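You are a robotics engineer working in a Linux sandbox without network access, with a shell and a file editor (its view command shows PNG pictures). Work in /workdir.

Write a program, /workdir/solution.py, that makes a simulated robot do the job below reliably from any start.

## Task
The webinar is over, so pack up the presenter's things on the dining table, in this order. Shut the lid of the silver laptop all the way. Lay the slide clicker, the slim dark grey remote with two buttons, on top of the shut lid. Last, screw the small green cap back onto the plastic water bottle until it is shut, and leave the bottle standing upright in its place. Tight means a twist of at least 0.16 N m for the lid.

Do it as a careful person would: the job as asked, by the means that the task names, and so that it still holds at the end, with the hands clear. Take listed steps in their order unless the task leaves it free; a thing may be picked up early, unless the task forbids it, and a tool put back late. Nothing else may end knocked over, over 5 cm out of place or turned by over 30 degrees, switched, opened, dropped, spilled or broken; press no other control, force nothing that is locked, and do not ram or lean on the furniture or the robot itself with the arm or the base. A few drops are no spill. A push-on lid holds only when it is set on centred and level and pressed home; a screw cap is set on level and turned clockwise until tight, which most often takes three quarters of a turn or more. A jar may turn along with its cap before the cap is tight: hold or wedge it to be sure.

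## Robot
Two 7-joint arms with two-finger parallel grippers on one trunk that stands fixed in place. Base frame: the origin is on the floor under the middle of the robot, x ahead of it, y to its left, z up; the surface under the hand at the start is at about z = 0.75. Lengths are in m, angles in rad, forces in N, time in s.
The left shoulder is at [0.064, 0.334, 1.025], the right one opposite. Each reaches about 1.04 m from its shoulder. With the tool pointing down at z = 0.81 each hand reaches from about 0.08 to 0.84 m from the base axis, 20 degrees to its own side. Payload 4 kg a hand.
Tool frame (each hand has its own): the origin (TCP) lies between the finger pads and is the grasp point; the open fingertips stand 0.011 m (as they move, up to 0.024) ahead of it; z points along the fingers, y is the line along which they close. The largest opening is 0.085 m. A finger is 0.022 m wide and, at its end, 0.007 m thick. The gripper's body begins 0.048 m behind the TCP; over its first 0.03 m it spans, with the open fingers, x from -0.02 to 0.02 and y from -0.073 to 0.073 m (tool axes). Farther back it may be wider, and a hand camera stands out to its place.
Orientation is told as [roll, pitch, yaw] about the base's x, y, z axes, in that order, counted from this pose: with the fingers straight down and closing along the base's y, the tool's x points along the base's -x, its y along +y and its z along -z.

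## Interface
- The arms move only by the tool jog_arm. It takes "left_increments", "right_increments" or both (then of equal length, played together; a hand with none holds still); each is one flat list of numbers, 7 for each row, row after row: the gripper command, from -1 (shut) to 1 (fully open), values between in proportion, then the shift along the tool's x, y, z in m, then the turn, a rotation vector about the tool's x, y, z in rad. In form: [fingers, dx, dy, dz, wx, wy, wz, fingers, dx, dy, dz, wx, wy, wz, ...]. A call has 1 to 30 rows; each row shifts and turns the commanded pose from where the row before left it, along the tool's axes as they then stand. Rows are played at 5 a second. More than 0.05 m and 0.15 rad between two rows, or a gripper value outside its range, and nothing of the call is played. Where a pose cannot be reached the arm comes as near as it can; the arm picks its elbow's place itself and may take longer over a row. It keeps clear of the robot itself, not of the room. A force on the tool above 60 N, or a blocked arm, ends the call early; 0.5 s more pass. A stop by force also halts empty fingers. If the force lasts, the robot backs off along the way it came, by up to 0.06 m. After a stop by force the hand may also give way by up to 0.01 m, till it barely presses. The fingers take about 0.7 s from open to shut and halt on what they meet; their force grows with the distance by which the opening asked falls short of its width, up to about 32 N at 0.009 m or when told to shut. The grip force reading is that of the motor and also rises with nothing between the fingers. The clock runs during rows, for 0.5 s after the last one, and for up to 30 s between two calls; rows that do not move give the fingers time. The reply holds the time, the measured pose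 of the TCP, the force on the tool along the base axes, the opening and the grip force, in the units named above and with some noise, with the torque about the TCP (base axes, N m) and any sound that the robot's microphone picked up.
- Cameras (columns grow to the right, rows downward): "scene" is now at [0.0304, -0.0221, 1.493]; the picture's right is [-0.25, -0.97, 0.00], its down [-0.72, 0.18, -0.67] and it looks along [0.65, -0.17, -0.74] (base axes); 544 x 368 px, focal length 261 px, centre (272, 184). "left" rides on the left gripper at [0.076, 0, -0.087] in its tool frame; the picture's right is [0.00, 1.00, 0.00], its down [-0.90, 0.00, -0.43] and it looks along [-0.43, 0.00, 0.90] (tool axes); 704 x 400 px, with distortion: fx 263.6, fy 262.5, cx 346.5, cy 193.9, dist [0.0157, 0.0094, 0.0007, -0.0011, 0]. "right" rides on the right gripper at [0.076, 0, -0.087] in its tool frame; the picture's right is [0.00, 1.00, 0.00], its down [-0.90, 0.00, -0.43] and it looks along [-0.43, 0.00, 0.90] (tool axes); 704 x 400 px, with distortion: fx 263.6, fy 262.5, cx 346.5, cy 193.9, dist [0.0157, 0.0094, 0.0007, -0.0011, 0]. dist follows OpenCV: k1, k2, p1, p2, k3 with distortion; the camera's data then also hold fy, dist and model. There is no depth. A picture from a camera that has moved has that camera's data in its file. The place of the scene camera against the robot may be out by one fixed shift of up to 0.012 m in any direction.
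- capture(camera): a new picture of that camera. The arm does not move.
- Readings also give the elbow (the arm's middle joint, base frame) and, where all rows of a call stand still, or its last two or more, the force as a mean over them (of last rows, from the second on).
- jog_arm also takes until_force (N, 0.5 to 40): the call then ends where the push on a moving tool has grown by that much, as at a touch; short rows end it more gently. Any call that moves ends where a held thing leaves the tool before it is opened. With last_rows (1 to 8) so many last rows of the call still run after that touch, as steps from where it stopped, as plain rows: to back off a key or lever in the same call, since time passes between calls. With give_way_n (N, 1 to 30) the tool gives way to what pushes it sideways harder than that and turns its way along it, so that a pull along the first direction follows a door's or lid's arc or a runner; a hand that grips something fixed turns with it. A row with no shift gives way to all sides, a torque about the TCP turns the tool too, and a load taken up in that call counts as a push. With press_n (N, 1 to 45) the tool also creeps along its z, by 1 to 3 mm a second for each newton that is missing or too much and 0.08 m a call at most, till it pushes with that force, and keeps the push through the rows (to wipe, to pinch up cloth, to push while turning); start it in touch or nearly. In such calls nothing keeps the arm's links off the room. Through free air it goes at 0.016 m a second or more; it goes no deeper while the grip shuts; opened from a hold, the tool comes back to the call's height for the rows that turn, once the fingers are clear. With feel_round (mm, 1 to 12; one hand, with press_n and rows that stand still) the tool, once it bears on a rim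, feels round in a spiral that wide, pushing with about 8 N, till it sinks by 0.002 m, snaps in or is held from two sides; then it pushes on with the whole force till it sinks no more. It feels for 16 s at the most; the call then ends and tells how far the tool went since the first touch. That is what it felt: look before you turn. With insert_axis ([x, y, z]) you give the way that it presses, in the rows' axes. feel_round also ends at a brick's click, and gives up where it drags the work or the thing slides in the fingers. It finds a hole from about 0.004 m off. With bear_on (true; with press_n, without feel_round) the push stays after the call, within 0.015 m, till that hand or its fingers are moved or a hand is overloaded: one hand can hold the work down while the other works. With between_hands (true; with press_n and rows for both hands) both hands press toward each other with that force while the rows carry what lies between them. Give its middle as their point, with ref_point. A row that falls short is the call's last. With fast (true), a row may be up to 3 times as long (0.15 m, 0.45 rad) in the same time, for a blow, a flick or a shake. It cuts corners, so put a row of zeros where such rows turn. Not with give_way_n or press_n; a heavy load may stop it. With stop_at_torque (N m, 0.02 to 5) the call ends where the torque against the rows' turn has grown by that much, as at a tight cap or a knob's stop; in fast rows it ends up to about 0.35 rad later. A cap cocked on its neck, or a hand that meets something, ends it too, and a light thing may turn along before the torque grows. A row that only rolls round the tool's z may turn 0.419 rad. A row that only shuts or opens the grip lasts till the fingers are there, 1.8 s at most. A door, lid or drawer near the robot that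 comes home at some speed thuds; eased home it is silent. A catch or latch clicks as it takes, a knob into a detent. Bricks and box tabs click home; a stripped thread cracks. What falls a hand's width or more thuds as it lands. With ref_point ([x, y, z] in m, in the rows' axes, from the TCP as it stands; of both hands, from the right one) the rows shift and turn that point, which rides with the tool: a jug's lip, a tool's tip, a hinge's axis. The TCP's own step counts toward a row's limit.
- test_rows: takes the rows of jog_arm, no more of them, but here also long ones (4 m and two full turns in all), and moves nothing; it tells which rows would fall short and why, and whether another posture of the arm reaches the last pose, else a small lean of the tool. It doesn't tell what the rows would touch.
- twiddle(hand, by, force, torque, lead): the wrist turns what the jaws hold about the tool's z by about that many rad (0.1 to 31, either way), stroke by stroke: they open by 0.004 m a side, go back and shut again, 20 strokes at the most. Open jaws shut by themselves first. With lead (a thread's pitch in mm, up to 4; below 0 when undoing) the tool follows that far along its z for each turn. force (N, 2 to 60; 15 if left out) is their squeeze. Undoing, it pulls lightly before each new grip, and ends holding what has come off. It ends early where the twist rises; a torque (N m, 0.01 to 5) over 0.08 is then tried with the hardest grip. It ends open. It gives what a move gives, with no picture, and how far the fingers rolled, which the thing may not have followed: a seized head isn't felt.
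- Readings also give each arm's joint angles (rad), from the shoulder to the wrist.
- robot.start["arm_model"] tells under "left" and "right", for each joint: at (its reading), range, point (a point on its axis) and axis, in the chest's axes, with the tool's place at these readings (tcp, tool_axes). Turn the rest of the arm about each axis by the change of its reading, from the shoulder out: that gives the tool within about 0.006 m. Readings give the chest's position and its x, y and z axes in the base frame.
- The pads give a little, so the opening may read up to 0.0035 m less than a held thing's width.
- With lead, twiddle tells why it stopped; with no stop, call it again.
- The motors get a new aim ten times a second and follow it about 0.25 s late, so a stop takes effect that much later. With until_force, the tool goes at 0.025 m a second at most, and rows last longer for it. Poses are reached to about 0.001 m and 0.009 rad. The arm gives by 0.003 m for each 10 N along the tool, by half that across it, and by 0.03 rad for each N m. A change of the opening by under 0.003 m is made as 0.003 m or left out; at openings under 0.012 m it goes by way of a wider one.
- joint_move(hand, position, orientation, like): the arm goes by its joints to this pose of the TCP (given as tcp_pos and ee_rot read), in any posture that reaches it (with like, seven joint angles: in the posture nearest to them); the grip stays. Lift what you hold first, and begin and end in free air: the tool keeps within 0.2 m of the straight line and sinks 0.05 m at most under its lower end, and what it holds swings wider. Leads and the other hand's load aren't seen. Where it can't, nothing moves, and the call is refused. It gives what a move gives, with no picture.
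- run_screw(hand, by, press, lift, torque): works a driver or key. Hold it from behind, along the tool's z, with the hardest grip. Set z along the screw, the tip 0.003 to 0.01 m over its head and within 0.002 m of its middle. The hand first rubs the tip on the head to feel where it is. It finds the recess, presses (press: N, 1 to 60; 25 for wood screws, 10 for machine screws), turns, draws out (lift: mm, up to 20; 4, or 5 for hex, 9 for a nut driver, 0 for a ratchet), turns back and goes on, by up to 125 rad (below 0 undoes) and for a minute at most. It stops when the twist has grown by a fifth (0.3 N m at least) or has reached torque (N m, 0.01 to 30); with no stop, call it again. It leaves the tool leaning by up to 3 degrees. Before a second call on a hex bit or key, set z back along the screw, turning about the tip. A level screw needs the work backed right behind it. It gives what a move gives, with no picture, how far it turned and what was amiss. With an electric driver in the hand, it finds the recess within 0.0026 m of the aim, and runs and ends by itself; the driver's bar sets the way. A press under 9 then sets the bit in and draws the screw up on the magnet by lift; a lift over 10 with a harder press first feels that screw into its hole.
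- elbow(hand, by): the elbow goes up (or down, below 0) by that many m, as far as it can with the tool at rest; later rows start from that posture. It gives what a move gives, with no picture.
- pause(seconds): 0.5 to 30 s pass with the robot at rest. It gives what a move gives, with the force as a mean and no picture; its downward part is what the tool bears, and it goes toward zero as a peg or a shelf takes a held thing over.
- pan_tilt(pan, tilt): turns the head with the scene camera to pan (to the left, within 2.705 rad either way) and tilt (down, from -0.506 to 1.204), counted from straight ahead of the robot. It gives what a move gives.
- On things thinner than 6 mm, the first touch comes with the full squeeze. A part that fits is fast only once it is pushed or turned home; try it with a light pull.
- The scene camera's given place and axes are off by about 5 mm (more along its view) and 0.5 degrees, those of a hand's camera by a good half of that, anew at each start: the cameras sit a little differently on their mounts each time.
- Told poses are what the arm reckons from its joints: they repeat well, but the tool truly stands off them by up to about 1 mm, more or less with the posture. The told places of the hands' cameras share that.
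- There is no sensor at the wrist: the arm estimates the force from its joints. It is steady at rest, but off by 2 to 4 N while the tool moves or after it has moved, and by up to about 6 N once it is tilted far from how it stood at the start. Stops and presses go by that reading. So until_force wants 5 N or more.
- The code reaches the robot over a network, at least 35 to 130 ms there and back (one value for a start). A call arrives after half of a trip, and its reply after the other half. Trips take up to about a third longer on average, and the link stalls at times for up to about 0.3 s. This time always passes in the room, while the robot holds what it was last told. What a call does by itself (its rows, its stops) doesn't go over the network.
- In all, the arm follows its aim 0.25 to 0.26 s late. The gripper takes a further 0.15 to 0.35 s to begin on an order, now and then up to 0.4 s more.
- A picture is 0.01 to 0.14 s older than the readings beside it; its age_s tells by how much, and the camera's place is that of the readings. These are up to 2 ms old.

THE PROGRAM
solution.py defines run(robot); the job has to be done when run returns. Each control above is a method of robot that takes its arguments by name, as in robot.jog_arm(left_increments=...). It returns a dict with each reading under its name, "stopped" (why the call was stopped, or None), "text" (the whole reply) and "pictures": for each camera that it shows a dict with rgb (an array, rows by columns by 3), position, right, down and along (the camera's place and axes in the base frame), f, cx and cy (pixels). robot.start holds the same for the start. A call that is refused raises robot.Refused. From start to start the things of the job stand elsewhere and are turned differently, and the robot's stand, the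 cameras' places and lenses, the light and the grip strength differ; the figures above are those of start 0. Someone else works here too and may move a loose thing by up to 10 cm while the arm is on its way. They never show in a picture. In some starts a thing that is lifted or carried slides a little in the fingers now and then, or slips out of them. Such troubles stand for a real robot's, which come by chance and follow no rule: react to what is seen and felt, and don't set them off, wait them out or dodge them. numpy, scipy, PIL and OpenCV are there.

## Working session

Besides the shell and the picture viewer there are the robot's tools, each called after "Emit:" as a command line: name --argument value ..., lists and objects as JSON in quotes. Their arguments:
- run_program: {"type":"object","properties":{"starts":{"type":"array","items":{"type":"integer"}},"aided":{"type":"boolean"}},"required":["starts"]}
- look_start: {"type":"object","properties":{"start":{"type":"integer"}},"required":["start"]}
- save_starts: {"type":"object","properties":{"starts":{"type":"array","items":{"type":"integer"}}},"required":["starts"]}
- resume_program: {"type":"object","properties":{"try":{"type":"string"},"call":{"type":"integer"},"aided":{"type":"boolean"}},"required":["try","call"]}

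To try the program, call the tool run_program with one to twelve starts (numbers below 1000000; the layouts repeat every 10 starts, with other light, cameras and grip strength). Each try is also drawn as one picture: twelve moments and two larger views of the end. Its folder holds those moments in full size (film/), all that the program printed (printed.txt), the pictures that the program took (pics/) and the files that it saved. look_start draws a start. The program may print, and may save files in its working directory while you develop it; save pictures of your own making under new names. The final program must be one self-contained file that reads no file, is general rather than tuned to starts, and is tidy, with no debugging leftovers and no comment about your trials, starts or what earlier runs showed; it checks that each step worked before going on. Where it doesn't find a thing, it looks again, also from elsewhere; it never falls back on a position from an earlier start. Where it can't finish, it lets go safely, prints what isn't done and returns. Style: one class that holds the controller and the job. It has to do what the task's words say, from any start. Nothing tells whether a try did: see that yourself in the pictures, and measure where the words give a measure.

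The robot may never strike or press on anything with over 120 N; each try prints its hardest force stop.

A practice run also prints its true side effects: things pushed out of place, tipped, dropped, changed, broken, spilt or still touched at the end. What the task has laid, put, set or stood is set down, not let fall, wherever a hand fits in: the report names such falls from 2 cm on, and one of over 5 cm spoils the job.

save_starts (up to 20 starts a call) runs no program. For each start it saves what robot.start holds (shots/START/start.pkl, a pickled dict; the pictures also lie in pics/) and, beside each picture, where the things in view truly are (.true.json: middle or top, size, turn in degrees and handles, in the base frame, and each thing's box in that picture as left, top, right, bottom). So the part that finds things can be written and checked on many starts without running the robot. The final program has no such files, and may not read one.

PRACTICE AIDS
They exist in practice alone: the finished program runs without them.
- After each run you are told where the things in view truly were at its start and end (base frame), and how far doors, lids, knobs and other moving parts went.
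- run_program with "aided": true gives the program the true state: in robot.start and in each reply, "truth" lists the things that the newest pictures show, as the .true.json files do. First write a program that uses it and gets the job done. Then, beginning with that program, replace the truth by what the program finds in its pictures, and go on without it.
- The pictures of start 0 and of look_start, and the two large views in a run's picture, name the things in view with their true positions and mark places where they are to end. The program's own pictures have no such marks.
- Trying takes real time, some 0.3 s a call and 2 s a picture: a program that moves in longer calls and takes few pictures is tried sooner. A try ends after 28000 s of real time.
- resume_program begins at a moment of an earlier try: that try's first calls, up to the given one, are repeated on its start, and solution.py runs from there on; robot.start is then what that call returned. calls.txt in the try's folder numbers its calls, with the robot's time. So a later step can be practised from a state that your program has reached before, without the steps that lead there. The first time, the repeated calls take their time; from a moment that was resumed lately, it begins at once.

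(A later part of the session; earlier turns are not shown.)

```bash
cd /workdir && cat src/c_job.py
```

```text
# ---------------------------------------------------------------- the controller and the job

class Packer:
    """Drives the two arms through the job. A step that goes wrong raises RuntimeError and is tried again."""

    def __init__(self, robot):
        self.robot = robot
        self.now = robot.start
        self.asked_gap = {"left": MAX_GAP, "right": MAX_GAP}
        self.held = {"left": None, "right": None}
        self.table = TABLE
        self.where = {}
        self.lid_shut = False
        self.cap_tight = False
        self.grip_height = 0.0
        self.cap_in_grip = None

    # ------------------------------------------------------------ moving

    def tool(self, hand):
        """The tool's place, its axes and the opening."""
        axes = Rotation.from_euler("xyz", self.now[f"{hand}_ee_rot"]).as_matrix() @ POINTING_DOWN
        return np.array(self.now[f"{hand}_tcp_pos"]), axes, self.now[f"{hand}_finger_gap"]

    def pose(self, hand):
        """The tool's pose, with the yaw counted the way the wrist is wound."""
        place, axes, _ = self.tool(hand)
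        aside = np.hypot(*axes[:2, 2])
        lean = axes[:2, 2] / max(aside, 1e-9) * np.arctan2(aside, -axes[2, 2])
        rolled = tool_axes(0.0, lean).T @ axes
        wrist = self.now[f"{hand}_joint angles"][6] * (1 if hand == "right" else -1)
        wound = heading(hand, place) + np.pi + wrist
        return make_pose(place, wound + wrap(-np.arctan2(rolled[1, 0], rolled[0, 0]) - wound), lean)

    def play(self, hand, steps, **options):
        """Play steps (shift and turn in the tool's axes); tell whether they were stopped."""
        command = 2 * self.asked_gap[hand] / MAX_GAP - 1
        for first in range(0, len(steps), 30):
            rows = [float(value) for step in steps[first:first + 30] for value in (command, *step)]
            self.now = self.robot.jog_arm(**{f"{hand}_increments": rows}, **options)
            self.check_grips()
            if self.now["stopped"] or "out of reach" in self.now["text"]:
                return bool(self.now["stopped"])
        return False

    def check_grips(self):
        for hand, name in self.held.items():
            if name and self.tool(hand)[2] < WIDTH[name] - 0.008:
                self.held[hand] = None
                raise RuntimeError(f"the {name} slipped out of the fingers")

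    def follow(self, hand, poses, step=0.04, turn=0.12, **options):
        """Go through the poses in straight lines. With a stop among the options, tell whether it came."""
        path = between([self.pose(hand), *poses], step, turn)
        axes = [tool_axes(pose[3], pose[4:]) for pose in path]
        steps = [(*(axes[k].T @ (path[k + 1] - path[k])[:3]), *Rotation.from_matrix(axes[k].T @ axes[k + 1]).as_rotvec())
                 for k in range(len(path) - 1)]
        stopped = self.play(hand, steps, **options)
        if stopped and options:
            return True
        miss = self.pose(hand) - path[-1]
        if np.linalg.norm(miss[:3]) > 0.012 or np.linalg.norm(miss[3:]) > 0.1:
            raise RuntimeError(f"the {hand} hand did not get there ({self.now['stopped'] or 'out of reach'})")
        return False

    def to_height(self, hand, z, step=0.02):
        """Go straight up or down, but no higher than the arm reaches."""
        pose = self.pose(hand)
        start, pose[2] = pose[2], z
        while pose[2] > start and not in_reach(hand, pose):
            pose[2] -= 0.005
        self.follow(hand, [pose], step)

    def touch_down(self, hand, lowest, force=6.0, step=0.0025):
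        """Go straight down till something is felt; give the TCP's height there, or None."""
        count = max(1, int(np.ceil((self.tool(hand)[0][2] - lowest) / step)))
        down = (*(self.tool(hand)[1].T @ (-step * UP)), 0, 0, 0)
        return self.tool(hand)[0][2] if self.play(hand, [down] * count, until_force=force) else None

    def fingers(self, hand, gap):
        self.asked_gap[hand] = gap
        self.play(hand, [np.zeros(6)])

    def grasp(self, hand, name, gap=0.0):
        self.fingers(hand, gap)
        if abs(self.tool(hand)[2] - WIDTH[name] + 0.001) > 0.0035 or self.now[f"{hand}_gripper_force"] < 5:
            self.release(hand, name)
            raise RuntimeError(f"the fingers did not close squarely on the {name}")
        self.held[hand] = name

    def release(self, hand, name):
        self.held[hand] = None
        self.fingers(hand, min(WIDTH[name] + 0.022, MAX_GAP))

    def clearance(self, poses, gap, apart_from=()):
        """The least distance from the hand at these poses to the things known to stand on the table."""
        half = gap / 2
        balls = [(0, 0, -z, 0.048) for z in (0.11, 0.17, 0.23)] + [(0.076, 0, -0.097, 0.025)]
        for side in (-1, 1):
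            balls += [(0, side * (half + 0.003), 0.012, 0.011), (0, side * (half + 0.012), -0.035, 0.022),
                      (0, side * 0.03, -0.075, 0.035), (0.06, side * 0.03, -0.16, 0.03)]
            if "clicker" in self.held.values():
                balls.append((side * 0.04, 0, 0.008, 0.018))
        balls = np.array(balls)
        centres = np.array([pose[:3] + balls[:, :3] @ tool_axes(pose[3], pose[4:]).T for pose in poses])
        posts = []
        for name, place in self.where.items():
            if name in apart_from or name in self.held.values():
                continue
            if name == "bottle":
                posts += [(place, BOTTLE_RADIUS, 0.17), (place, 0.018, BOTTLE_HEIGHT + 0.005)]
            elif name == "cap":
                posts.append((place, CAP_RADIUS, CAP_HEIGHT))
            elif name == "clicker":
                top = self.surface(place) - self.table + CLICKER_HEIGHT
                posts += [(place + u * flat(place[2]), 0.02, top) for u in (-0.035, 0, 0.035)]
        least = 1.0
        for place, radius, top in posts:
            beside = np.maximum(np.hypot(centres[..., 0] - place[0], centres[..., 1] - place[1]) - radius, 0)
            above = np.maximum(centres[..., 2] - self.table - top, 0)
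            least = min(least, (np.hypot(beside, above) - balls[:, 3]).min())
        return least

    def travel(self, hand, goal):
        """Go to a pose by the shortest way that is in reach and gives the bottle a wide berth."""
        start = self.pose(hand)
        routes = [[goal]]
        for share in (0.25, 0.5, 0.75):
            for shift in ((-0.07, 0, 0), (-0.14, 0, 0), (0, 0.1, 0), (0, -0.1, 0), (-0.07, 0.07, 0), (0, 0, 0.08), (0, 0, 0.16)):
                routes.append([start + share * (goal - start) + make_pose(shift, 0.0), goal])
        top = max(start[2], goal[2], self.table + BOTTLE_HEIGHT + 0.06)
        routes.append([make_pose(at_height(start, top), start[3], start[4:]), make_pose(at_height(goal, top), goal[3], goal[4:]), goal])
        gap = max(self.tool(hand)[2], self.asked_gap[hand])

        def cost(route):
            path = between([start, *route], 0.02, 0.2)
            length = sum(np.linalg.norm((b - a)[:3]) for a, b in zip(path, path[1:]))
            crowding = max(0.04 - self.clearance(path, gap, ("cap", "clicker")), 0)
            return length + 50 * crowding + sum(not in_reach(hand, pose) for pose in path[1:])

        self.follow(hand, min(routes, key=cost), step=0.025 if self.held[hand] else 0.04)

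    def go_to(self, hand, post):
        self.travel(hand, swivelled(hand, post[:3], post[3]))

    def stand_aside(self, hand):
        if not self.held[hand]:
            self.asked_gap[hand] = MAX_GAP
        if np.linalg.norm(self.tool(hand)[0] - ASIDE[hand][:3]) > 0.02:
            self.go_to(hand, ASIDE[hand])

    # ------------------------------------------------------------ looking

    def look(self, camera):
        return self.prepared(camera, self.robot.capture(camera=camera)["pictures"][camera])

    def prepared(self, camera, picture):
        if camera == "scene":
            return prepare(picture)
        return prepare(picture, self.tool(camera), self.held[camera] == "cap")

    def over_laptop(self, place, margin=0.0):
        laptop = self.where["laptop"]
        offset = at_height(place, 0) - at_height(laptop, 0)
        return all(abs(offset @ flat(laptop[2] + k * np.pi / 2)) < LAPTOP_HALF[k] - margin for k in (0, 1))

    def surface(self, place):
        """The height of what a thing at this place lies on."""
        return self.table + SHUT_HEIGHT * (self.lid_shut and self.over_laptop(place))

    def spot(self, name, views, area=WORK_AREA):
        """Where the views, newest last, show a thing within area, or None."""
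        view = views[-1]
        if name == "bottle":
            found = [match_bottle(views, self.table, area)]
        elif name == "neck":
            found = [match_ring(view, self.table, area)]
        elif name == "open laptop":
            found = [match_pattern(view, [name], self.table + DECK_HEIGHT, area)]
        elif name == "shut laptop":
            found = [match_pattern(view, [name], self.table + SHUT_HEIGHT, area)]
        else:
            found = []
            for ground, rise in (("table", 0.0), ("lid", SHUT_HEIGHT))[:1 + self.lid_shut]:
                z = self.table + rise
                if name == "cap":
                    place, score = match_cap(view, z + CAP_HEIGHT / 2, area)
                else:
                    place, score = match_pattern(view, [f"clicker on {ground}", "buttons"], z + CLICKER_HEIGHT + 0.001, area)
                if place is not None and abs(self.surface(place) - z) < 0.01:
                    found.append((place, score))
        place, score = max(found, key=lambda fit: fit[1], default=(None, 0.0))
        return place if score > LEAST_LIKENESS[name] else None

    def search(self, name, hands, views=()):
        """Find a thing in the views at hand, or else by looking from one place after another."""
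        views = list(views)
        for count in range(len(views), 0, -1):
            place = self.spot(name, views[:count])
            if place is not None:
                return place
        for hand in hands:
            self.stand_aside("left" if hand == "right" else "right")
            for post in LOOKOUTS[hand]:
                self.go_to(hand, post)
                views.append(self.look(hand))
                place = self.spot(name, views)
                if place is not None:
                    return place
        for hand in SHOULDER:
            self.stand_aside(hand)
        for pan in (0.0, -0.5, 0.5):
            self.now = self.robot.pan_tilt(pan=pan, tilt=0.85)
            views.append(self.look("scene"))
            place = self.spot(name, views)
            if place is not None:
                return place
        raise RuntimeError(f"the {name} is not to be seen")

    def survey(self):
        views = {camera: [self.prepared(camera, picture)] for camera, picture in self.robot.start["pictures"].items()}
        for hand in ("right", "left"):
            self.to_height(hand, max(self.tool(hand)[0][2], self.table + 0.4))
            self.go_to(hand, LOOKOUTS[hand][0])
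            views[hand].append(self.look(hand))
        self.where["bottle"] = self.search("bottle", ("right", "left"), views["scene"] + views["left"] + views["right"])
        self.where["laptop"] = self.search("open laptop", ("left", "right"), views["left"])
        for name in ("clicker", "cap"):
            self.where[name] = self.search(name, ("right", "left"), views["left"] + views["right"])

    # ------------------------------------------------------------ the laptop

    def lid_path(self, laptop, along):
        """Poses for the shut fingers from behind the lid, opened its widest, round to nearly shut."""
        front = flat(laptop[2] - np.pi / 2)
        hinge = at_height(laptop, self.table + HINGE_HEIGHT) - HINGE_BACK * front + along * flat(laptop[2])
        finger = tips_ahead(0.0) * UP - 0.011 * front
        arc = [hinge + finger + (LID_LENGTH - 0.035) * (np.cos(a) * front + np.sin(a) * UP)
               + LID_THICKNESS * (np.cos(a) * UP - np.sin(a) * front) for a in np.radians([*range(90, 5, -5), 6, 4])]
        behind = arc[0] + (LID_LENGTH * np.cos(LID_WIDEST) - 0.02) * front
        swivels = [(laptop[2] + turn - heading("left", arc[8])) % (2 * np.pi) for turn in (-np.pi / 2, np.pi / 2)]
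        yaw = heading("left", arc[8]) + next(s for s in swivels if 0.8 < s < 5.5)
        return [make_pose(place, yaw) for place in (behind + 0.08 * UP, behind, *arc)]

    def shut_laptop(self):
        laptop = self.where["laptop"]
        near_end = np.sign((SHOULDER["left"] - at_height(laptop, 0)) @ flat(laptop[2]))
        paths = [self.lid_path(laptop, near_end * along) for along in (0.08, 0.1, 0.12, 0.14, 0.05, 0.0)]
        paths = [path for path in paths if all(in_reach("left", pose) for pose in path)]
        if not paths:
            raise RuntimeError("the laptop's lid is out of reach")
        above, behind, *arc = max(paths, key=lambda path: min(self.clearance(path[:6], 0.0), 0.04))
        self.asked_gap["left"] = 0.0
        self.follow("left", [above + make_pose(0.04 * UP * in_reach("left", above + make_pose(0.04 * UP, 0)), 0), above])
        if self.follow("left", [behind], step=0.005, until_force=8.0):
            self.to_height("left", above[2])
            self.where["laptop"] = self.search("open laptop", ("left", "right"))
            raise RuntimeError("the fingers met something behind the lid")
        self.follow("left", arc, step=0.02)
        shut_at = self.table + SHUT_HEIGHT + tips_ahead(0.0)
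        touched = self.touch_down("left", shut_at - 0.012, force=8.0, step=0.002)
        if touched is not None and touched > shut_at + 0.0015:
            touched = self.touch_down("left", shut_at - 0.012, force=14.0, step=0.002)
        self.to_height("left", shut_at + 0.06)
        self.asked_gap["left"] = MAX_GAP
        over = at_height(laptop, self.table + 0.33) - 0.17 * flat(heading("left", laptop))
        self.follow("left", [swivelled("left", over, 0.7)])
        seen = self.spot("shut laptop", [self.look("left")], around(laptop, 0.12))
        if touched is None or abs(touched - shut_at) > 0.004 or seen is None:
            self.where["laptop"] = laptop if seen is not None else self.search("open laptop", ("left", "right"))
            raise RuntimeError("the lid is not shut")
        self.where["laptop"] = np.array([*seen[:2], laptop[2] + wrap(seen[2] - laptop[2], np.pi)])
        self.lid_shut = True

    # ------------------------------------------------------------ picking up and setting down

    def plan_grasp(self, hand, name):
        """The pose on the surface under the thing from which the fingers take it with the most room, or None."""
        place = self.where[name]
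        spot = at_height(place, self.surface(place) + tips_ahead(WIDTH[name]))
        if name == "clicker":
            swivels = [(place[2] + turn - heading(hand, place)) % (2 * np.pi) for turn in (0, np.pi)]
            options = [(swivelled(hand, spot, s) + make_pose(shift * flat(place[2]), 0), abs(shift))
< truncated lines 284-301 >
...ot(name, [self.look(hand)], around(old, 0.13))
        if new is None:
            return None
        self.where[name] = new
        return apart(old, new) < tolerance and (name == "cap" or abs(wrap(new[2] - old[2])) < 0.12)

    def pick(self, hand, name):
        """Take a thing from above, looking at it anew on the way down. Tell whether it was in reach."""
        wide = WIDTH[name] + 0.022
        for _ in range(6):
            grasp = self.plan_grasp(hand, name)
            if grasp is None:
                return False
            self.asked_gap[hand] = wide
            self.travel(hand, grasp + make_pose(0.1 * UP, 0))
            steady = self.still_there(hand, name, 0.02)
            if steady is None:
                self.where[name] = self.search(name, (hand, "left" if hand == "right" else "right"))
                self.stand_aside("left" if hand == "right" else "right")
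            if not steady or (grasp := self.plan_grasp(hand, name)) is None:
                continue
            self.follow(hand, [grasp + make_pose(z * UP, 0) for z in (0.08, HEIGHT[name] + 0.012)], step=0.015)
            if self.still_there(hand, name, 0.006):
                surface = self.surface(self.where[name])
                touched = self.touch_down(hand, surface + tips_ahead(wide) - 0.008)
                if touched is not None and touched - tips_ahead(wide) < surface + 0.006:
                    surface = touched - tips_ahead(wide)
                    self.to_height(hand, surface + tips_ahead(WIDTH[name]) + 0.003)
                    if self.still_there(hand, name, 0.006):
                        self.grasp(hand, name)
                        self.grip_height = self.tool(hand)[0][2] - surface
                        return True
            self.to_height(hand, grasp[2] + 0.1)
        raise RuntimeError(f"the fingers found no way round the {name}")

    def set_down(self, hand, place, yaw):
        """Carry what is held low over the table to a place, set it down there by touch and let go."""
        name = self.held[hand]
        rest = self.surface(place) + self.grip_height
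        low = max(self.table + 0.046, self.surface(place) + 0.023, self.surface(self.pose(hand)) + 0.023) + self.grip_height
        if self.tool(hand)[0][2] < low:
            self.to_height(hand, low, step=0.012)
        self.travel(hand, make_pose(at_height(place, low), yaw))
        touched = self.touch_down(hand, rest - 0.01)
        if touched is not None and touched > rest + 0.004:
            touched = self.touch_down(hand, rest - 0.01, force=12.0)
        if touched is None:
            raise RuntimeError(f"the {name} met nothing to lie on")
        self.release(hand, name)
        self.where[name] = np.array([place[0], place[1], yaw])
        self.to_height(hand, rest + 0.1)

    def free_place(self, name):
        """The nearest place on the bare table that both hands reach, with room round it."""
        start = self.where[name]
        places = [np.array([x, y]) for x in np.arange(0.38, 0.58, 0.02) for y in np.arange(-0.3, 0.02, 0.02)]

        def merit(place):
            spot = at_height(place, self.table + 0.025)
            if self.over_laptop(place, -0.09) or not all(in_reach(hand, make_pose(spot + 0.13 * UP, 0)) for hand in SHOULDER):
                return -1.0
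            room = self.clearance([make_pose(spot, yaw) for yaw in np.arange(0, 6.2, 0.8)], MAX_GAP, (name,))
            return min(room, 0.04) - 0.02 * apart(place, start)

        return max(places, key=merit)

    def fetch(self, hand, name):
        """Get a thing into this hand; the other one first brings it nearer if need be."""
        other = "left" if hand == "right" else "right"
        self.stand_aside(other)
        if self.pick(hand, name):
            return
        self.stand_aside(hand)
        if not self.pick(other, name):
            raise RuntimeError(f"the {name} is out of reach")
        place = self.free_place(name)
        self.set_down(other, place, self.pose(other)[3] + heading(other, place) - heading(other, self.pose(other)))
        self.still_there(other, name, 0.02)
        self.stand_aside(other)
        if not self.pick(hand, name):
            raise RuntimeError(f"the {name} is out of reach")

    # ------------------------------------------------------------ the clicker

    def lay_clicker(self):
        self.fetch("left", "clicker")
        laptop = self.where["laptop"]
        place = at_height(laptop, self.table + 0.17)
        while not in_reach("left", make_pose(place, 0)) and self.over_laptop(place, 0.06):
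            place -= 0.005 * flat(heading("left", laptop))
        swivel = np.clip(self.pose("left")[3] - heading("left", self.pose("left")), 1.4, 4.9)
        yaw = heading("left", place) + swivel
        self.set_down("left", place, yaw + wrap(laptop[2] - yaw, np.pi / 2))
        if self.still_there("left", "clicker", 0.02) is None or not self.over_laptop(self.where["clicker"], 0.04):
            raise RuntimeError("the clicker does not lie on the lid")

    # ------------------------------------------------------------ the bottle

    def cap_seen_in_grip(self, view):
        """Where the right camera sees the held cap, in the tool's axes."""
        place, axes, _ = self.tool("right")
        centre, score = match_cap(view, place[2] - self.grip_height + CAP_HEIGHT / 2, around(place, 0.03))
        return None if score < 0.6 else (axes.T @ (centre - place))[:2]

    def take_cap(self):
        """Pick the cap up, centred on the wrist's axis by gripping it from two sides in turn."""
        self.fetch("right", "cap")
        self.release("right", "cap")
        self.follow("right", [self.pose("right") - make_pose((0, 0, 0), np.pi / 2)], turn=0.14)
        self.grasp("right", "cap")
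        self.cap_in_grip = self.cap_seen_in_grip(self.look("right"))
        if self.cap_in_grip is None:
            raise RuntimeError("the cap is not to be seen in the fingers")
        self.to_height("right", self.tool("right")[0][2] + 0.04, step=0.012)

    def see_neck(self, reach):
        """The neck's place as the right camera sees it from over the bottle, or None."""
        view = self.look("right")
        seen = self.cap_seen_in_grip(view)
        if seen is None or np.linalg.norm(seen - self.cap_in_grip) > 0.0015:
            raise RuntimeError("the cap has slid in the fingers")
        return self.spot("neck", [view], around(self.where["bottle"], reach))

    def hover_over_neck(self):
        """Bring the cap over the neck and give the camera's error there, from two opposite views."""
        z = self.table + BOTTLE_HEIGHT + self.grip_height + 0.03
        for _ in range(4):
            hover = swivelled("right", at_height(self.where["bottle"], z), 5.7)
            if not in_reach("right", hover):
                raise RuntimeError("the bottle's neck is out of reach")
            self.travel("right", hover - make_pose((0, 0, 0), np.pi))
            first = self.see_neck(0.03)
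            if first is None:
                self.where["bottle"] = self.search("bottle", ("right", "left"))
                continue
            self.where["bottle"] = first
            if apart(first, hover) > 0.012:
                continue
            self.follow("right", [hover], turn=0.14)
            second = self.see_neck(0.02)
            if second is not None and apart(first, second) < 0.016:
                self.where["bottle"] = (first + second) / 2
                return (second - first) / 2
        raise RuntimeError("the bottle's neck is not to be seen")

    def hold_bottle(self, camera_error):
        """Take the bottle from the side with the left hand while the right camera keeps an eye on it."""
        bottle = at_height(self.where["bottle"], self.table + 0.09)
        for turn in (0.0, -0.3, 0.3, -0.6, 0.6):
            way = heading("left", bottle) + turn
            grip = make_pose(bottle, way + np.pi, flat(way)[:2] * (np.pi / 2 - 0.2))
            back = make_pose(-tool_axes(grip[3], grip[4:])[:, 2], 0)
            if in_reach("left", grip) and in_reach("left", grip + 0.15 * back):
                break
        else:
            return
        self.asked_gap["left"] = MAX_GAP
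        self.follow("left", [grip + 0.15 * back + make_pose(0.07 * UP, 0), grip + 0.15 * back])
        for distance in (0.065, 0.0):
            self.follow("left", [grip + distance * back], step=0.015)
            neck = self.see_neck(0.012)
            if neck is None or apart(neck - camera_error, bottle) > 0.004:
                raise RuntimeError("the bottle has moved")
        self.grasp("left", "bottle", WIDTH["bottle"] - 0.005)

    def seat_cap(self, camera_error):
        """Set the cap level over the neck, down to where the thread begins."""
        on_rim = self.table + BOTTLE_HEIGHT + self.grip_height
        neck = self.see_neck(0.012)
        if neck is None:
            raise RuntimeError("the bottle's neck is not to be seen")
        self.where["bottle"] = neck - camera_error
        ready = make_pose(at_height(self.where["bottle"], on_rim + 0.005), self.pose("right")[3])
        for _ in range(3):
            self.follow("right", [ready], step=0.01)
            if apart(self.pose("right"), ready) < 0.0005:
                break
        touched = self.touch_down("right", on_rim - 0.014, step=0.0015)
        if touched is not None and touched > on_rim - 0.004:
            self.play("right", [np.zeros(6)] * 3, press_n=8.0, feel_round=5.0)
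        if touched is None or self.tool("right")[0][2] > on_rim - 0.004:
            raise RuntimeError("the cap did not go over the neck")

    def twist(self):
        return self.now["right_wrist_torque"][2]

    def screw_cap(self):
        """Turn the cap clockwise, gripping anew where the wrist runs out, till it has run down and is tight."""
        seated = self.tool("right")[0][2]
        free_running = []
        turned = 0.0
        while turned < 16:
            before = self.pose("right")
            left = before[3] - heading("right", before) - 0.45
            if left < 0.15:
                self.release("right", "cap")
                self.follow("right", [before + make_pose((0, 0, 0), 3.0)], turn=0.14)
                self.grasp("right", "cap")
                continue
            step, count = (0.15, 8) if turned < 3.3 else (0.06, 12)
            stopped = self.play("right", [(0, 0, 0, 0, 0, step)] * min(count, int(left / step)), press_n=6.0, stop_at_torque=0.3)
            turned += max(before[3] - self.pose("right")[3], 0.05)
            if not stopped and turned < 4:
                free_running.append(self.twist())
                continue
            zero = np.median(free_running) if free_running else 0.0
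            for _ in range(6 if stopped else 0):
                self.play("right", [(0, 0, 0, 0, 0, 0.05)])
                turned += 0.05
                if self.twist() - zero > TIGHT_TWIST:
                    break
            if self.twist() - zero > TIGHT_TWIST:
                if seated - self.tool("right")[0][2] > 0.0015 and turned > 2.5:
                    print(f"The cap is tight after {turned / (2 * np.pi):.2f} turns, at {self.twist() - zero:.2f} N m.")
                    self.cap_tight = True
                    return
                self.play("right", [(0, 0, 0, 0, 0, -0.1)] * int(turned / 0.1), press_n=3.0)
                raise RuntimeError("the cap jammed before it had run down")
        raise RuntimeError("the cap does not get tight")

    def leave_bottle(self):
        """Open the left hand, draw it straight back if it is by the bottle, and take it away."""
        pose = self.pose("left")
        if np.linalg.norm(pose[4:]) > 0.8:
            self.release("left", "bottle")
            distance = max(0.15 - apart(pose, self.where["bottle"]), 0.0)
            pose = pose - make_pose(distance * self.tool("left")[1][:, 2], 0)
            self.follow("left", [pose], step=0.015)
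            self.follow("left", [pose + make_pose(0.07 * UP, 0), swivelled("left", ASIDE["left"][:3], np.pi)])
        self.stand_aside("left")

    def close_bottle(self):
        if not self.cap_tight:
            self.take_cap()
            camera_error = self.hover_over_neck()
            self.hold_bottle(camera_error)
            self.seat_cap(camera_error)
            self.screw_cap()
        self.release("right", "cap")
        self.to_height("right", self.table + BOTTLE_HEIGHT + 0.08)
        self.leave_bottle()
        bottle = self.where["bottle"]
        cap, score = match_cap(self.look("right"), self.table + BOTTLE_HEIGHT - 0.003, around(bottle, 0.05))
        if score < 0.6 or apart(cap, bottle) > 0.015:
            raise RuntimeError("the capped bottle is not to be seen standing in its place")

    # ------------------------------------------------------------ the whole job

    def let_go(self):
        """Set down what the hands hold, on the bare table, and lift them clear."""
        for hand in SHOULDER:
            pose = self.pose(hand)
            if np.linalg.norm(pose[4:]) < 0.8 and "bottle" in self.where and apart(pose, self.where["bottle"]) < 0.03:
                if self.cap_tight:
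                    self.release(hand, "cap")
                self.to_height(hand, self.table + BOTTLE_HEIGHT + 0.06, step=0.008)
        self.leave_bottle() if np.linalg.norm(self.pose("left")[4:]) > 0.8 else None
        for hand, name in self.held.items():
            if name:
                place = self.free_place(name)
                self.set_down(hand, place, heading(hand, place) + np.pi)
            elif self.tool(hand)[0][2] < self.table + 0.12:
                self.to_height(hand, self.table + 0.125)

    def attempt(self, step, tries):
        for _ in range(tries):
            try:
                step()
                return True
            except (RuntimeError, self.robot.Refused) as trouble:
                print(f"Trouble: {trouble}.")
            for _ in range(2):
                try:
                    self.let_go()
                    break
                except (RuntimeError, self.robot.Refused) as trouble:
                    print(f"Trouble in letting go: {trouble}.")
        return False

    def run(self):
        steps = [("finding the things", self.survey, 2),
                 ("shutting the laptop", self.shut_laptop, 3),
                 ("laying the clicker on the lid", self.lay_clicker, 5),
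                 ("screwing the cap onto the bottle", self.close_bottle, 6)]
        for index, (_, step, tries) in enumerate(steps):
            if not self.attempt(step, tries):
                print("Not done: " + "; ".join(what for what, _, _ in steps[index:]) + ".")
                break
        else:
            print("The laptop is shut, the clicker lies on it and the bottle is closed.")
        for hand in SHOULDER:
            self.attempt(lambda: self.stand_aside(hand), 2)


def run(robot):
    Packer(robot).run()
```

```bash
cd /workdir && cat dev/build.sh dev/wrap.py dev/show.py dev/vis.py dev/ev.py; ls -la . runs 2>/dev/null | head -60
```

```text
#!/bin/bash
cd /workdir
cat src/a_head.py src/b_see.py src/c_job.py > solution.py
if [ "$1" = dev ]; then cat dev/wrap.py $2 >> solution.py; fi
python3 -m py_compile solution.py && rm -rf __pycache__; date


import pickle as _pk, time as _tm, sys as _sys
np.set_printoptions(precision=4, suppress=True, linewidth=200)
class _Log:
    def __init__(s, robot):
        s.r=robot; s.Refused=robot.Refused; s.shots=[]; s.n=0; s.truth={}
        s.start=robot.start if 'left_tcp_pos' in robot.start else robot.pause(seconds=0.5)
        s.last=s.start; s.note(robot.start)
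        for cam,c in robot.start.get('pictures',{}).items(): s.keep(cam,c,'start')
    def note(s,r):
        if 'left_tcp_pos' in r: s.last=r
        for x in r.get('truth') or []:
            if 'key' in x['name']: continue
            old=s.truth.get(x['name']); s.truth[x['name']]=x
    def keep(s,cam,c,tag):
        c=dict(c); c.update(tag=tag,cam=cam,truth=dict(s.truth),call=s.n,read={k:v for k,v in s.last.items() if k.startswith(('left_','right_','time'))})
        s.shots.append(c)
    def __getattr__(s,name):
        def f(**kw):
            who=[];fr=_sys._getframe(1)
            while fr and len(who)<6:
                if fr.f_code.co_name not in ('play','follow','attempt','run','look','<lambda>','<module>','_run_code','_run_module_code','run_path','_run_module_as_main'): who.append(fr.f_code.co_name)
                fr=fr.f_back
            r=getattr(s.r,name)(**kw); s.n+=1; s.note(r)
            if name=='capture':
                s.keep(kw['camera'],r['pictures'][kw['camera']],who[0]); print(f"#{s.n} pic{len(s.shots)-1} {kw['camera']} {'<'.join(who[:2])}",*[f"{k}={v['centre']},{v.get('yaw')},{v.get('tilt')}" for k,v in s.truth.items() if k in('lid','slide clicker','water bottle')])
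            elif 'left_tcp_pos' in r:
                h='right' if 'right_increments' in kw else 'left'
                ex=[l[:110] for l in r['text'].split('\n') if not l.startswith(('left_','right_','chest','head','time_s','truth')) and 'joints allow' not in l]
                print(f"#{s.n} t={r['time_s']:.1f} {h[0]} {'<'.join(who[:2])}",r[h+'_tcp_pos'],r[h+'_ee_rot'],'F',r[h+'_contact_force'],'Tz',r[h+'_wrist_torque'][2],'g',r[h+'_finger_gap'],r[h+'_gripper_force'],'J',np.round(r[h+'_joint angles'],1).tolist(),*ex)
            return r
        return f
def _logged(fn):
    def g(*a,**k):
        t=_tm.process_time(); out=fn(*a,**k); print('     ',fn.__name__,a[1] if fn.__name__=='match_pattern' else '',out[0],round(out[1],3),f'{_tm.process_time()-t:.1f}s'); return out
    return g
match_pattern,match_cap,match_bottle,match_ring=map(_logged,(match_pattern,match_cap,match_bottle,match_ring))
def _main(log): Packer(log).run()
def run(robot):
    log=_Log(robot)
    try: _main(log)
    finally: _pk.dump(log.shots,open('shots.pkl','wb'))
import sys; sys.path.insert(0,'/workdir/dev')
from vis import *
S=pickle.load(open(sys.argv[1]+'/shots.pkl','rb'))
tags=sys.argv[2].split(',')
sel=[(i,c) for i,c in enumerate(S) if c['tag'] in tags or str(i) in tags]
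print([(i,c['cam'],c['tag']) for i,c in enumerate(S)])
sheet([c['rgb'].copy() for i,c in sel],int(sys.argv[3]) if len(sys.argv)>3 else 2,'/workdir/v/a.png',[f"{i} {c['cam']} {c['tag']}" for i,c in sel])
import numpy as np, cv2, json, pickle, glob, os
from PIL import Image
np.set_printoptions(precision=4, suppress=True, linewidth=160)
def load(path):
    d=json.load(open(path[:-4]+'.json'))
    for k in ('position','right','down','along','dist'):
        if k in d: d[k]=np.array(d[k])
    d['rgb']=np.array(Image.open(path).convert('RGB')); return d
def project(c,P):
    d=np.asarray(P,float)-c['position']
    z=d@c['along']; z=np.where(z>1e-3,z,1e-3); x=d@c['right']/z; y=d@c['down']/z
    k1,k2,p1,p2,k3=c.get('dist',np.zeros(5))
    r=x*x+y*y; s=1+k1*r+k2*r*r+k3*r**3
    u=x*s+2*p1*x*y+p2*(r+2*x*x); v=y*s+p1*(r+2*y*y)+2*p2*x*y
    return np.stack([c['cx']+c['f']*u,c['cy']+c.get('fy',c['f'])*v],-1)
def ortho(c,z,x0,x1,y0,y1,res):
    xs=np.arange(x1,x0,-res); ys=np.arange(y1,y0,-res)
    X,Y=np.meshgrid(xs,ys,indexing='ij')
    uv=project(c,np.stack([X,Y,np.full_like(X,z)],-1)).astype(np.float32)-0.5
    return cv2.remap(c['rgb'],uv[...,0],uv[...,1],cv2.INTER_CUBIC)
def sheet(ims,cols,path,labels=None):
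    h=max(i.shape[0] for i in ims); w=max(i.shape[1] for i in ims)
    rows=(len(ims)+cols-1)//cols
    W=np.zeros((rows*h,cols*w,3),np.uint8)
    for k,i in enumerate(ims):
        if i.ndim==2: i=np.dstack([i]*3)
        i=np.ascontiguousarray(i)
        if labels: cv2.putText(i,str(labels[k]),(3,14),0,0.45,(255,60,60),1)
        W[k//cols*h:k//cols*h+i.shape[0],k%cols*w:k%cols*w+i.shape[1]]=i
    Image.fromarray(W).save(path)
import sys,time; sys.path.insert(0,'/workdir/dev')
from vis import load, sheet, pickle, json, glob
exec(open('/workdir/src/a_head.py').read()+open('/workdir/src/b_see.py').read())
np.set_printoptions(precision=4, suppress=True, linewidth=200)
def tool(r,h): return (np.array(r[h+'_tcp_pos']),Rotation.from_euler('xyz',r[h+'_ee_rot']).as_matrix()@POINTING_DOWN,r[h+'_finger_gap'])
def start_views(i):
    s=pickle.load(open(f'/workdir/shots/{i}/start.pkl','rb'))
    T={t['name']:t for cam in ('left','scene','right') for t in json.load(open(f'/workdir/shots/{i}/pics/000_{cam}.true.json'))['things']}
    if 'lid' not in T: T['lid']={'centre':np.array(T['laptop']['centre'])+(-0.267,-0.299,-0.003)}
    return {c:prepare(s['pictures'][c],None if c=='scene' else tool(s,c)) for c in ('left','right','scene')},T
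def run_views(run):
    return [prepare(c,None if c['cam']=='scene' else tool(c['read'],c['cam'])) for c in pickle.load(open(f'/workdir/runs/{run}/shots.pkl','rb'))]
def err(res,t):
    p,s=res
    if p is None: return '   none      '
    e=apart(p,t['centre'])*1000
    return f"{s:.2f}/{e:4.0f}mm" + (f"/{np.degrees(wrap(p[2]-np.radians(t['yaw']))):4.0f}" if 'size' in t and t['size'][0]!=t['size'][1] else '')
.:
total 88
drwxr-xr-x  9 agent agent  4096 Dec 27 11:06 .
drwxr-xr-x 22 root  root   4096 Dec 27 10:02 ..
drwxr-xr-x  2 agent agent  4096 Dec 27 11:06 dev
drwxr-xr-x  2 agent agent  4096 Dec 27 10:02 pics
drwxr-xr-x  9 agent agent  4096 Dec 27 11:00 runs
drwxr-xr-x 22 agent agent  4096 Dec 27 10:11 shots
-rw-r--r--  1 agent agent 48772 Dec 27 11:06 solution.py
drwxr-xr-x  2 agent agent  4096 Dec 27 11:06 src
drwxr-xr-x  3 agent agent  4096 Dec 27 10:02 start0
drwxr-xr-x  2 agent agent  4096 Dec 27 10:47 v

runs:
total 36
drwxr-xr-x 9 agent agent 4096 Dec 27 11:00 .
drwxr-xr-x 9 agent agent 4096 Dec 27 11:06 ..
drwxr-xr-x 4 agent agent 4096 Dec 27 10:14 002_start0
drwxr-xr-x 4 agent agent 4096 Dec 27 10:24 003_start0
drwxr-xr-x 4 agent agent 4096 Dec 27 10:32 004_start0
drwxr-xr-x 4 agent agent 4096 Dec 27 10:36 005_start0
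drwxr-xr-x 3 agent agent 4096 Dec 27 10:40 006_start0
drwxr-xr-x 3 agent agent 4096 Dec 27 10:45 007_start0
drwxr-xr-x 3 agent agent 4096 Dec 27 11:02 008_start0
```

```bash
cd /workdir && sed -n 276,306p src/c_job.py; dev/build.sh dev; nproc; free -g
```

```text
    def plan_grasp(self, hand, name):
        """The pose on the surface under the thing from which the fingers take it with the most room, or None."""
        place = self.where[name]
        spot = at_height(place, self.surface(place) + tips_ahead(WIDTH[name]))
        if name == "clicker":
            swivels = [(place[2] + turn - heading(hand, place)) % (2 * np.pi) for turn in (0, np.pi)]
            options = [(swivelled(hand, spot, s) + make_pose(shift * flat(place[2]), 0), abs(shift))
                       for s in swivels if 0.5 < s < 5.8 for shift in (0.0, -0.012, 0.012, -0.024, 0.024)]
        else:
            options = [(swivelled(hand, spot, s), 0.0) for s in np.arange(2.2, 5.8, 0.25)]
        yaw = self.pose(hand)[3]

        def merit(option):
            pose, off_centre = option
            sweep = [pose - make_pose((0, 0, 0), turn) for turn in ((0, 0.8, 1.6) if name == "cap" else (0,))]
            room = self.clearance(sweep, WIDTH[name] + 0.022, (name,))
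            return min(room, 0.02) - 0.2 * off_centre - 0.0005 * abs(pose[3] - yaw)

        options = [o for o in options if in_reach(hand, o[0]) and in_reach(hand, o[0] + make_pose(0.1 * UP, 0))]
        return max(options, key=merit)[0] if options else None

    def still_there(self, hand, name, tolerance):
        """Look at a thing again, note where it is now, and tell whether that is where it was."""
        old = self.where[name]
        new = self.spot(name, [self.look(hand)], around(old, 0.13))
        if new is None:
            return None
        self.where[name] = new
        return apart(old, new) < tolerance and (name == "cap" or abs(wrap(new[2] - old[2])) < 0.12)

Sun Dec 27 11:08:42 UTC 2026
2
               total        used        free      shared  buff/cache   available
Mem:               3           0           3           0           0           3
Swap:              0           0           0
```

Emit:
run_program --starts '[0,3]' --aided true

```text
start 0: the program ran to its end; ended at 331 s after 162 calls; force stops 0; side effects: none; picture: runs/009_start0/film.png
truly, at the start (base frame, m): laptop lid middle [0.595, -0.029, 0.872], turned to 101.5 degrees (shut 0.0, open 105.0); slide clicker middle [0.333, -0.296, 0.759], turned -71.0 degrees; laptop middle [0.667, 0.099, 0.759], turned 151.0 degrees; water bottle middle [0.626, -0.427, 0.856], turned -165.0 degrees; left mouse button middle [0.345, 0.109, 0.771], slid to -0.0 (shut 0.0, open 0.001); clicker back button middle [0.335, -0.302, 0.768], slid to -0.0 (shut 0.0, open 0.002); right mouse button middle [0.319, 0.126, 0.771], slid to -0.0 (shut 0.0, open 0.001); lid middle [0.4, -0.2, 0.756], turned 0.0 degrees; clicker next button middle [0.343, -0.324, 0.768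], slid to -0.0 (shut 0.0, open 0.002); computer mouse middle [0.346, 0.139, 0.768], turned 146.0 degrees
truly, at the end (base frame, m): laptop lid middle [0.665, 0.093, 0.77], turned to -0.0 degrees (shut 0.0, open 105.0); slide clicker middle [0.663, 0.093, 0.782], turned -29.0 degrees; laptop middle [0.668, 0.099, 0.758], turned 151.0 degrees; water bottle middle [0.626, -0.427, 0.856], turned -165.0 degrees; mouse pad middle [0.374, 0.152, 0.762], turned 0.0 degrees; computer mouse middle [0.346, 0.139, 0.768], turned 146.0 degrees
truly, parts that move: laptop lid turns from 0 (shut) to 105 (open) degrees: 101.5 at the start, -0 to 101.5 on the way, -0 at the end; left mouse button slides from 0 (shut) to 1 (open) mm: -0 at the start, -0 to -0 on the way, -0 at the end; clicker back button slides from 0 (shut) to 2 (open) mm: -0 at the start, -0 to -0 on the way, -0 at the end; right mouse button slides from 0 (shut) to 1 (open) mm: -0 at the start, -0 to -0 on the way, -0 at the end; clicker next button slides from 0 (shut) to 2 (open) mm: -0 at the start, -0 to -0 on the way, -0 at the end; f10 key slides from 0 (shut) to 2 (open) mm: -0 at the start, -0 to -0 on the way, -0 at the end; quieter key slides from 0 (shut) to 2 (open) mm: -0 at the start, -0 to -0 on the way, -0 at the end; f9 key slides from 0 (shut) to 2 (open) mm: -0 at the start, -0 to -0 on the way, -0 at the end
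985, -0.2026, 0.7765] [0.0, 0.002, 1.982] F [-1.8, 1.3, -0.1] Tz -0.13 g 0.0313 31.9 J [0.9, 0.7, 0.8, 2.2, -0.9, 0.7, -0.6]
#151 pic43 right take_cap<close_bottle slide clicker=[0.663, 0.093, 0.782],-29.0,0 water bottle=[0.626, -0.427, 0.856],-165.0,0 lid=[0.398, -0.202, 0.757],5.0,0
      match_cap  [ 0.3992 -0.2026  0.7574] 0.964 0.0s
#152 t=304.4 r to_height<take_cap [0.3984, -0.2025, 0.8164] [0.0, 0.002, 1.982] F [-0.6, 2.1, -1.7] Tz -0.05 g 0.0313 31.0 J [1.0, 0.7, 0.9, 2.1, -0.8, 0.8, -0.7]
#153 t=308.7 r travel<hover_over_neck [0.6269, -0.4284, 1.0165] [-0.002, -0.007, 2.386] F [-0.9, 1.8, -0.7] Tz -0.08 g 0.0313 31.6 J [0.2, 0.8, 0.9, 1.0, -0.6, 1.6, -0.2]
#154 pic44 right see_neck<hover_over_neck slide clicker=[0.663, 0.093, 0.782],-29.0,0 water bottle=[0.626, -0.427, 0.856],-165.0,0 lid=[0.626, -0.428, 0.997],28.0,0
      match_cap  [ 0.6268 -0.4284  0.9974] 0.909 0.0s
      match_ring  [ 0.6262 -0.4278] 0.34 0.5s
#155 t=314.5 r hover_over_neck<close_bottle [0.6262, -0.4275, 1.0192] [-0.004, -0.005, -0.752] F [-1.8, 2.7, -0.9] Tz 0.15 g 0.0313 31.9 J [-0.1, 0.7, 0.2, 1.0, -0.1, 1.5, 2.6]
#156 pic45 right see_neck<hover_over_neck slide clicker=[0.663, 0.093, 0.782],-29.0,0 water bottle=[0.626, -0.427, 0.856],-165.0,0 lid=[0.626, -0.427, 0.999],-152.0,0
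      match_cap  [ 0.6281 -0.4288  1.0001] 0.905 0.0s
Trouble: the cap has slid in the fingers.
#157 t=315.5 r to_height<let_go [0.6263, -0.4284, 1.0236] [-0.004, -0.007, -0.754] F [-2.0, 2.1, -0.8] Tz 0.07 g 0.0313 31.6 J [-0.1, 0.7, 0.2, 1.0, -0.1, 1.5, 2.6]
#158 t=320.1 r travel<set_down [0.3993, -0.1996, 0.8212] [0.0, -0.002, -2.775] F [-2.9, 1.9, 1.4] Tz 0.08 g 0.0313 32.4 J [0.8, 0.5, 0.6, 2.1, -0.5, 0.6, 0.5]
#159 t=324.9 r touch_down<set_down [0.3997, -0.1994, 0.7763] [-0.002, -0.002, -2.773] F [-1.9, 1.1, 1.2] Tz 0.02 g 0.0313 31.8 J [0.7, 0.6, 0.4, 2.1, -0.6, 0.5, 0.6] stopped in row 21 (right hand): the force on the tool changed by as much as was asked; the commanded pose now 
#160 t=326.1 r fingers<release [0.3997, -0.1994, 0.7763] [-0.002, -0.002, -2.773] F [-1.6, 1.1, 0.4] Tz 0.02 g 0.0545 0.1 J [0.7, 0.6, 0.4, 2.1, -0.6, 0.5, 0.6]
#161 t=327.7 r to_height<set_down [0.3999, -0.1996, 0.8766] [-0.002, 0.002, -2.774] F [-2.3, 1.4, 0.1] Tz -0.02 g 0.0545 0.0 J [0.8, 0.4, 0.6, 2.0, -0.3, 0.8, 0.4]
Not done: screwing the cap onto the bottle.
#162 t=331.2 r travel<go_to [0.2989, -0.5597, 1.1793] [0.0, 0.0, -1.445] F [-2.7, 1.5, 0.5] Tz 0.0 g 0.0851 0.0 J [0.4, 0.1, 1.2, 1.4, -0.1, 1.7, 2.6]

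start 3: the program ran to its end; ended at 297 s after 174 calls; force stops 0; side effects: none; picture: runs/009_start3/film.png
truly, at the start (base frame, m): laptop lid middle [0.645, 0.021, 0.872], turned to 101.5 degrees (shut 0.0, open 105.0); slide clicker middle [0.545, -0.113, 0.759], turned -72.0 degrees; laptop middle [0.717, 0.149, 0.759], turned 151.0 degrees; water bottle middle [0.658, -0.116, 0.856], turned 135.0 degrees; lid middle [0.45, -0.15, 0.756], turned 0.0 degrees; clicker next button middle [0.554, -0.141, 0.768], slid to -0.0 (shut 0.0, open 0.002); clicker back button middle [0.547, -0.119, 0.768], slid to -0.0 (shut 0.0, open 0.002); mouse wheel middle [0.382, 0.168, 0.772], turned to 0.0 degrees (shut 0.0, open 360.0); right mouse button middle [0.369, 0.176, 0.771], slid to -0.0 (shut 0.0, open 0.001); left mouse button middle [0.395, 0.159, 0.771], slid to -0.0 (shut 0.0, open 0.001); computer mouse middle [0.396, 0.189, 0.768], turned 146.0 degrees; mouse pad middle [0.424, 0.202, 0.762], turned 0.0 degrees
truly, at the end (base frame, m): laptop lid middle [0.715, 0.143, 0.77], turned to -0.0 degrees (shut 0.0, open 105.0); slide clicker middle [0.716, 0.144, 0.782], turned -29.0 degrees; laptop middle [0.718, 0.149, 0.758], turned 151.0 degrees; water bottle middle [0.658, -0.116, 0.856], turned 135.0 degrees; mouse pad middle [0.424, 0.202, 0.762], turned 0.0 degrees; computer mouse middle [0.396, 0.189, 0.768], turned 146.0 degrees; right mouse button middle [0.369, 0.176, 0.771], slid to -0.0 (shut 0.0, open 0.001); left mouse button middle [0.395, 0.159, 0.771], slid to -0.0 (shut 0.0, open 0.001)
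truly, parts that move: laptop lid turns from 0 (shut) to 105 (open) degrees: 101.5 at the start, -0 to 101.5 on the way, -0 at the end; clicker next button slides from 0 (shut) to 2 (open) mm: -0 at the start, -0 to -0 on the way, -0 at the end; clicker back button slides from 0 (shut) to 2 (open) mm: -0 at the start, -0 to -0 on the way, -0 at the end; mouse wheel turns from 0 (shut) to 360 (open) degrees: 0 at the start, 0 to 0 on the way, 0 at the end; right mouse button slides from 0 (shut) to 1 (open) mm: -0 at the start, -0 to -0 on the way, -0 at the end; left mouse button slides from 0 (shut) to 1 (open) mm: -0 at the start, -0 to -0 on the way, -0 at the end; f10 key slides from 0 (shut) to 2 (open) mm: -0 at the start, -0 to -0 on the way, -0 at the end; quieter key slides from 0 (shut) to 2 (open) mm: -0 at the start, -0 to -0 on the way, -0 at the end
e=[0.658, -0.116, 0.856],135.0,0 lid=[0.45, -0.15, 0.756],0.0,0
      match_cap  [ 0.4481 -0.1483  0.7565] 0.624 0.0s
      match_cap  [ 0.4401 -0.1453  0.7795] 0.493 0.0s
#164 t=282.1 r travel<go_to [0.4182, -0.2996, 1.2001] [0.002, 0.0, -0.452] F [1.3, -0.6, -1.7] Tz -0.06 g 0.054 0.1 J [-0.7, 0.2, -1.1, 1.2, 0.2, 1.8, 2.4]
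#165 pic77 right search<pick slide clicker=[0.716, 0.144, 0.782],-29.0,0 water bottle=[0.658, -0.116, 0.856],135.0,0 lid=[0.45, -0.15, 0.756],0.0,0
      match_cap  [ 0.4477 -0.15    0.7565] 0.899 0.0s
      match_cap  [ 0.4435 -0.155   0.7795] 0.805 0.0s
#166 t=284.9 r travel<pick [0.4486, -0.1504, 0.872] [-0.002, 0.0, -0.396] F [-0.5, -0.5, -0.9] Tz -0.07 g 0.0543 0.1 J [-0.1, 0.7, -0.8, 1.8, 0.6, 0.9, 1.8]
#167 pic78 right still_there<pick slide clicker=[0.716, 0.144, 0.782],-29.0,0 water bottle=[0.658, -0.116, 0.856],135.0,0 lid=[0.45, -0.15, 0.756],0.0,0
      match_cap  [ 0.4478 -0.1484  0.7565] 0.626 0.0s
      match_cap  [ 0.4399 -0.1453  0.7795] 0.493 0.0s
#168 t=288.4 r travel<go_to [0.4191, -0.3, 1.1994] [0.003, 0.002, -0.455] F [-2.0, 1.1, -1.2] Tz 0.01 g 0.0543 0.0 J [-0.7, 0.3, -1.1, 1.2, 0.2, 1.8, 2.4]
#169 pic79 right search<pick slide clicker=[0.716, 0.144, 0.782],-29.0,0 water bottle=[0.658, -0.116, 0.856],135.0,0 lid=[0.45, -0.15, 0.756],0.0,0
      match_cap  [ 0.4481 -0.1496  0.7565] 0.896 0.0s
      match_cap  [ 0.4439 -0.1547  0.7795] 0.812 0.0s
#170 t=291.4 r travel<pick [0.4485, -0.1501, 0.8735] [-0.007, -0.002, -0.394] F [-0.7, -1.1, 0.4] Tz -0.09 g 0.0543 0.0 J [-0.1, 0.6, -0.8, 1.8, 0.6, 1.0, 1.8]
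#171 pic80 right still_there<pick slide clicker=[0.716, 0.144, 0.782],-29.0,0 water bottle=[0.658, -0.116, 0.856],135.0,0 lid=[0.45, -0.15, 0.756],0.0,0
      match_cap  [ 0.448  -0.1485  0.7565] 0.615 0.0s
      match_cap  [ 0.4402 -0.1453  0.7795] 0.487 0.0s
#172 t=294.2 r travel<go_to [0.4186, -0.3022, 1.1987] [0.009, -0.002, -0.45] F [0.2, 0.3, -0.9] Tz 0.01 g 0.0543 0.1 J [-0.7, 0.2, -1.1, 1.2, 0.2, 1.8, 2.4]
#173 pic81 right search<pick slide clicker=[0.716, 0.144, 0.782],-29.0,0 water bottle=[0.658, -0.116, 0.856],135.0,0 lid=[0.45, -0.15, 0.756],0.0,0
      match_cap  [ 0.4471 -0.1501  0.7565] 0.881 0.0s
      match_cap  [ 0.4429 -0.1553  0.7795] 0.811 0.0s
Trouble: the fingers found no way round the cap.
Not done: screwing the cap onto the bottle.
#174 t=297.0 r travel<go_to [0.2996, -0.5596, 1.1814] [-0.002, -0.003, -1.449] F [0.9, 1.0, -0.8] Tz -0.06 g 0.0851 0.1 J [-1.3, 0.1, -0.6, 1.4, 0.1, 1.7, 2.4]
```

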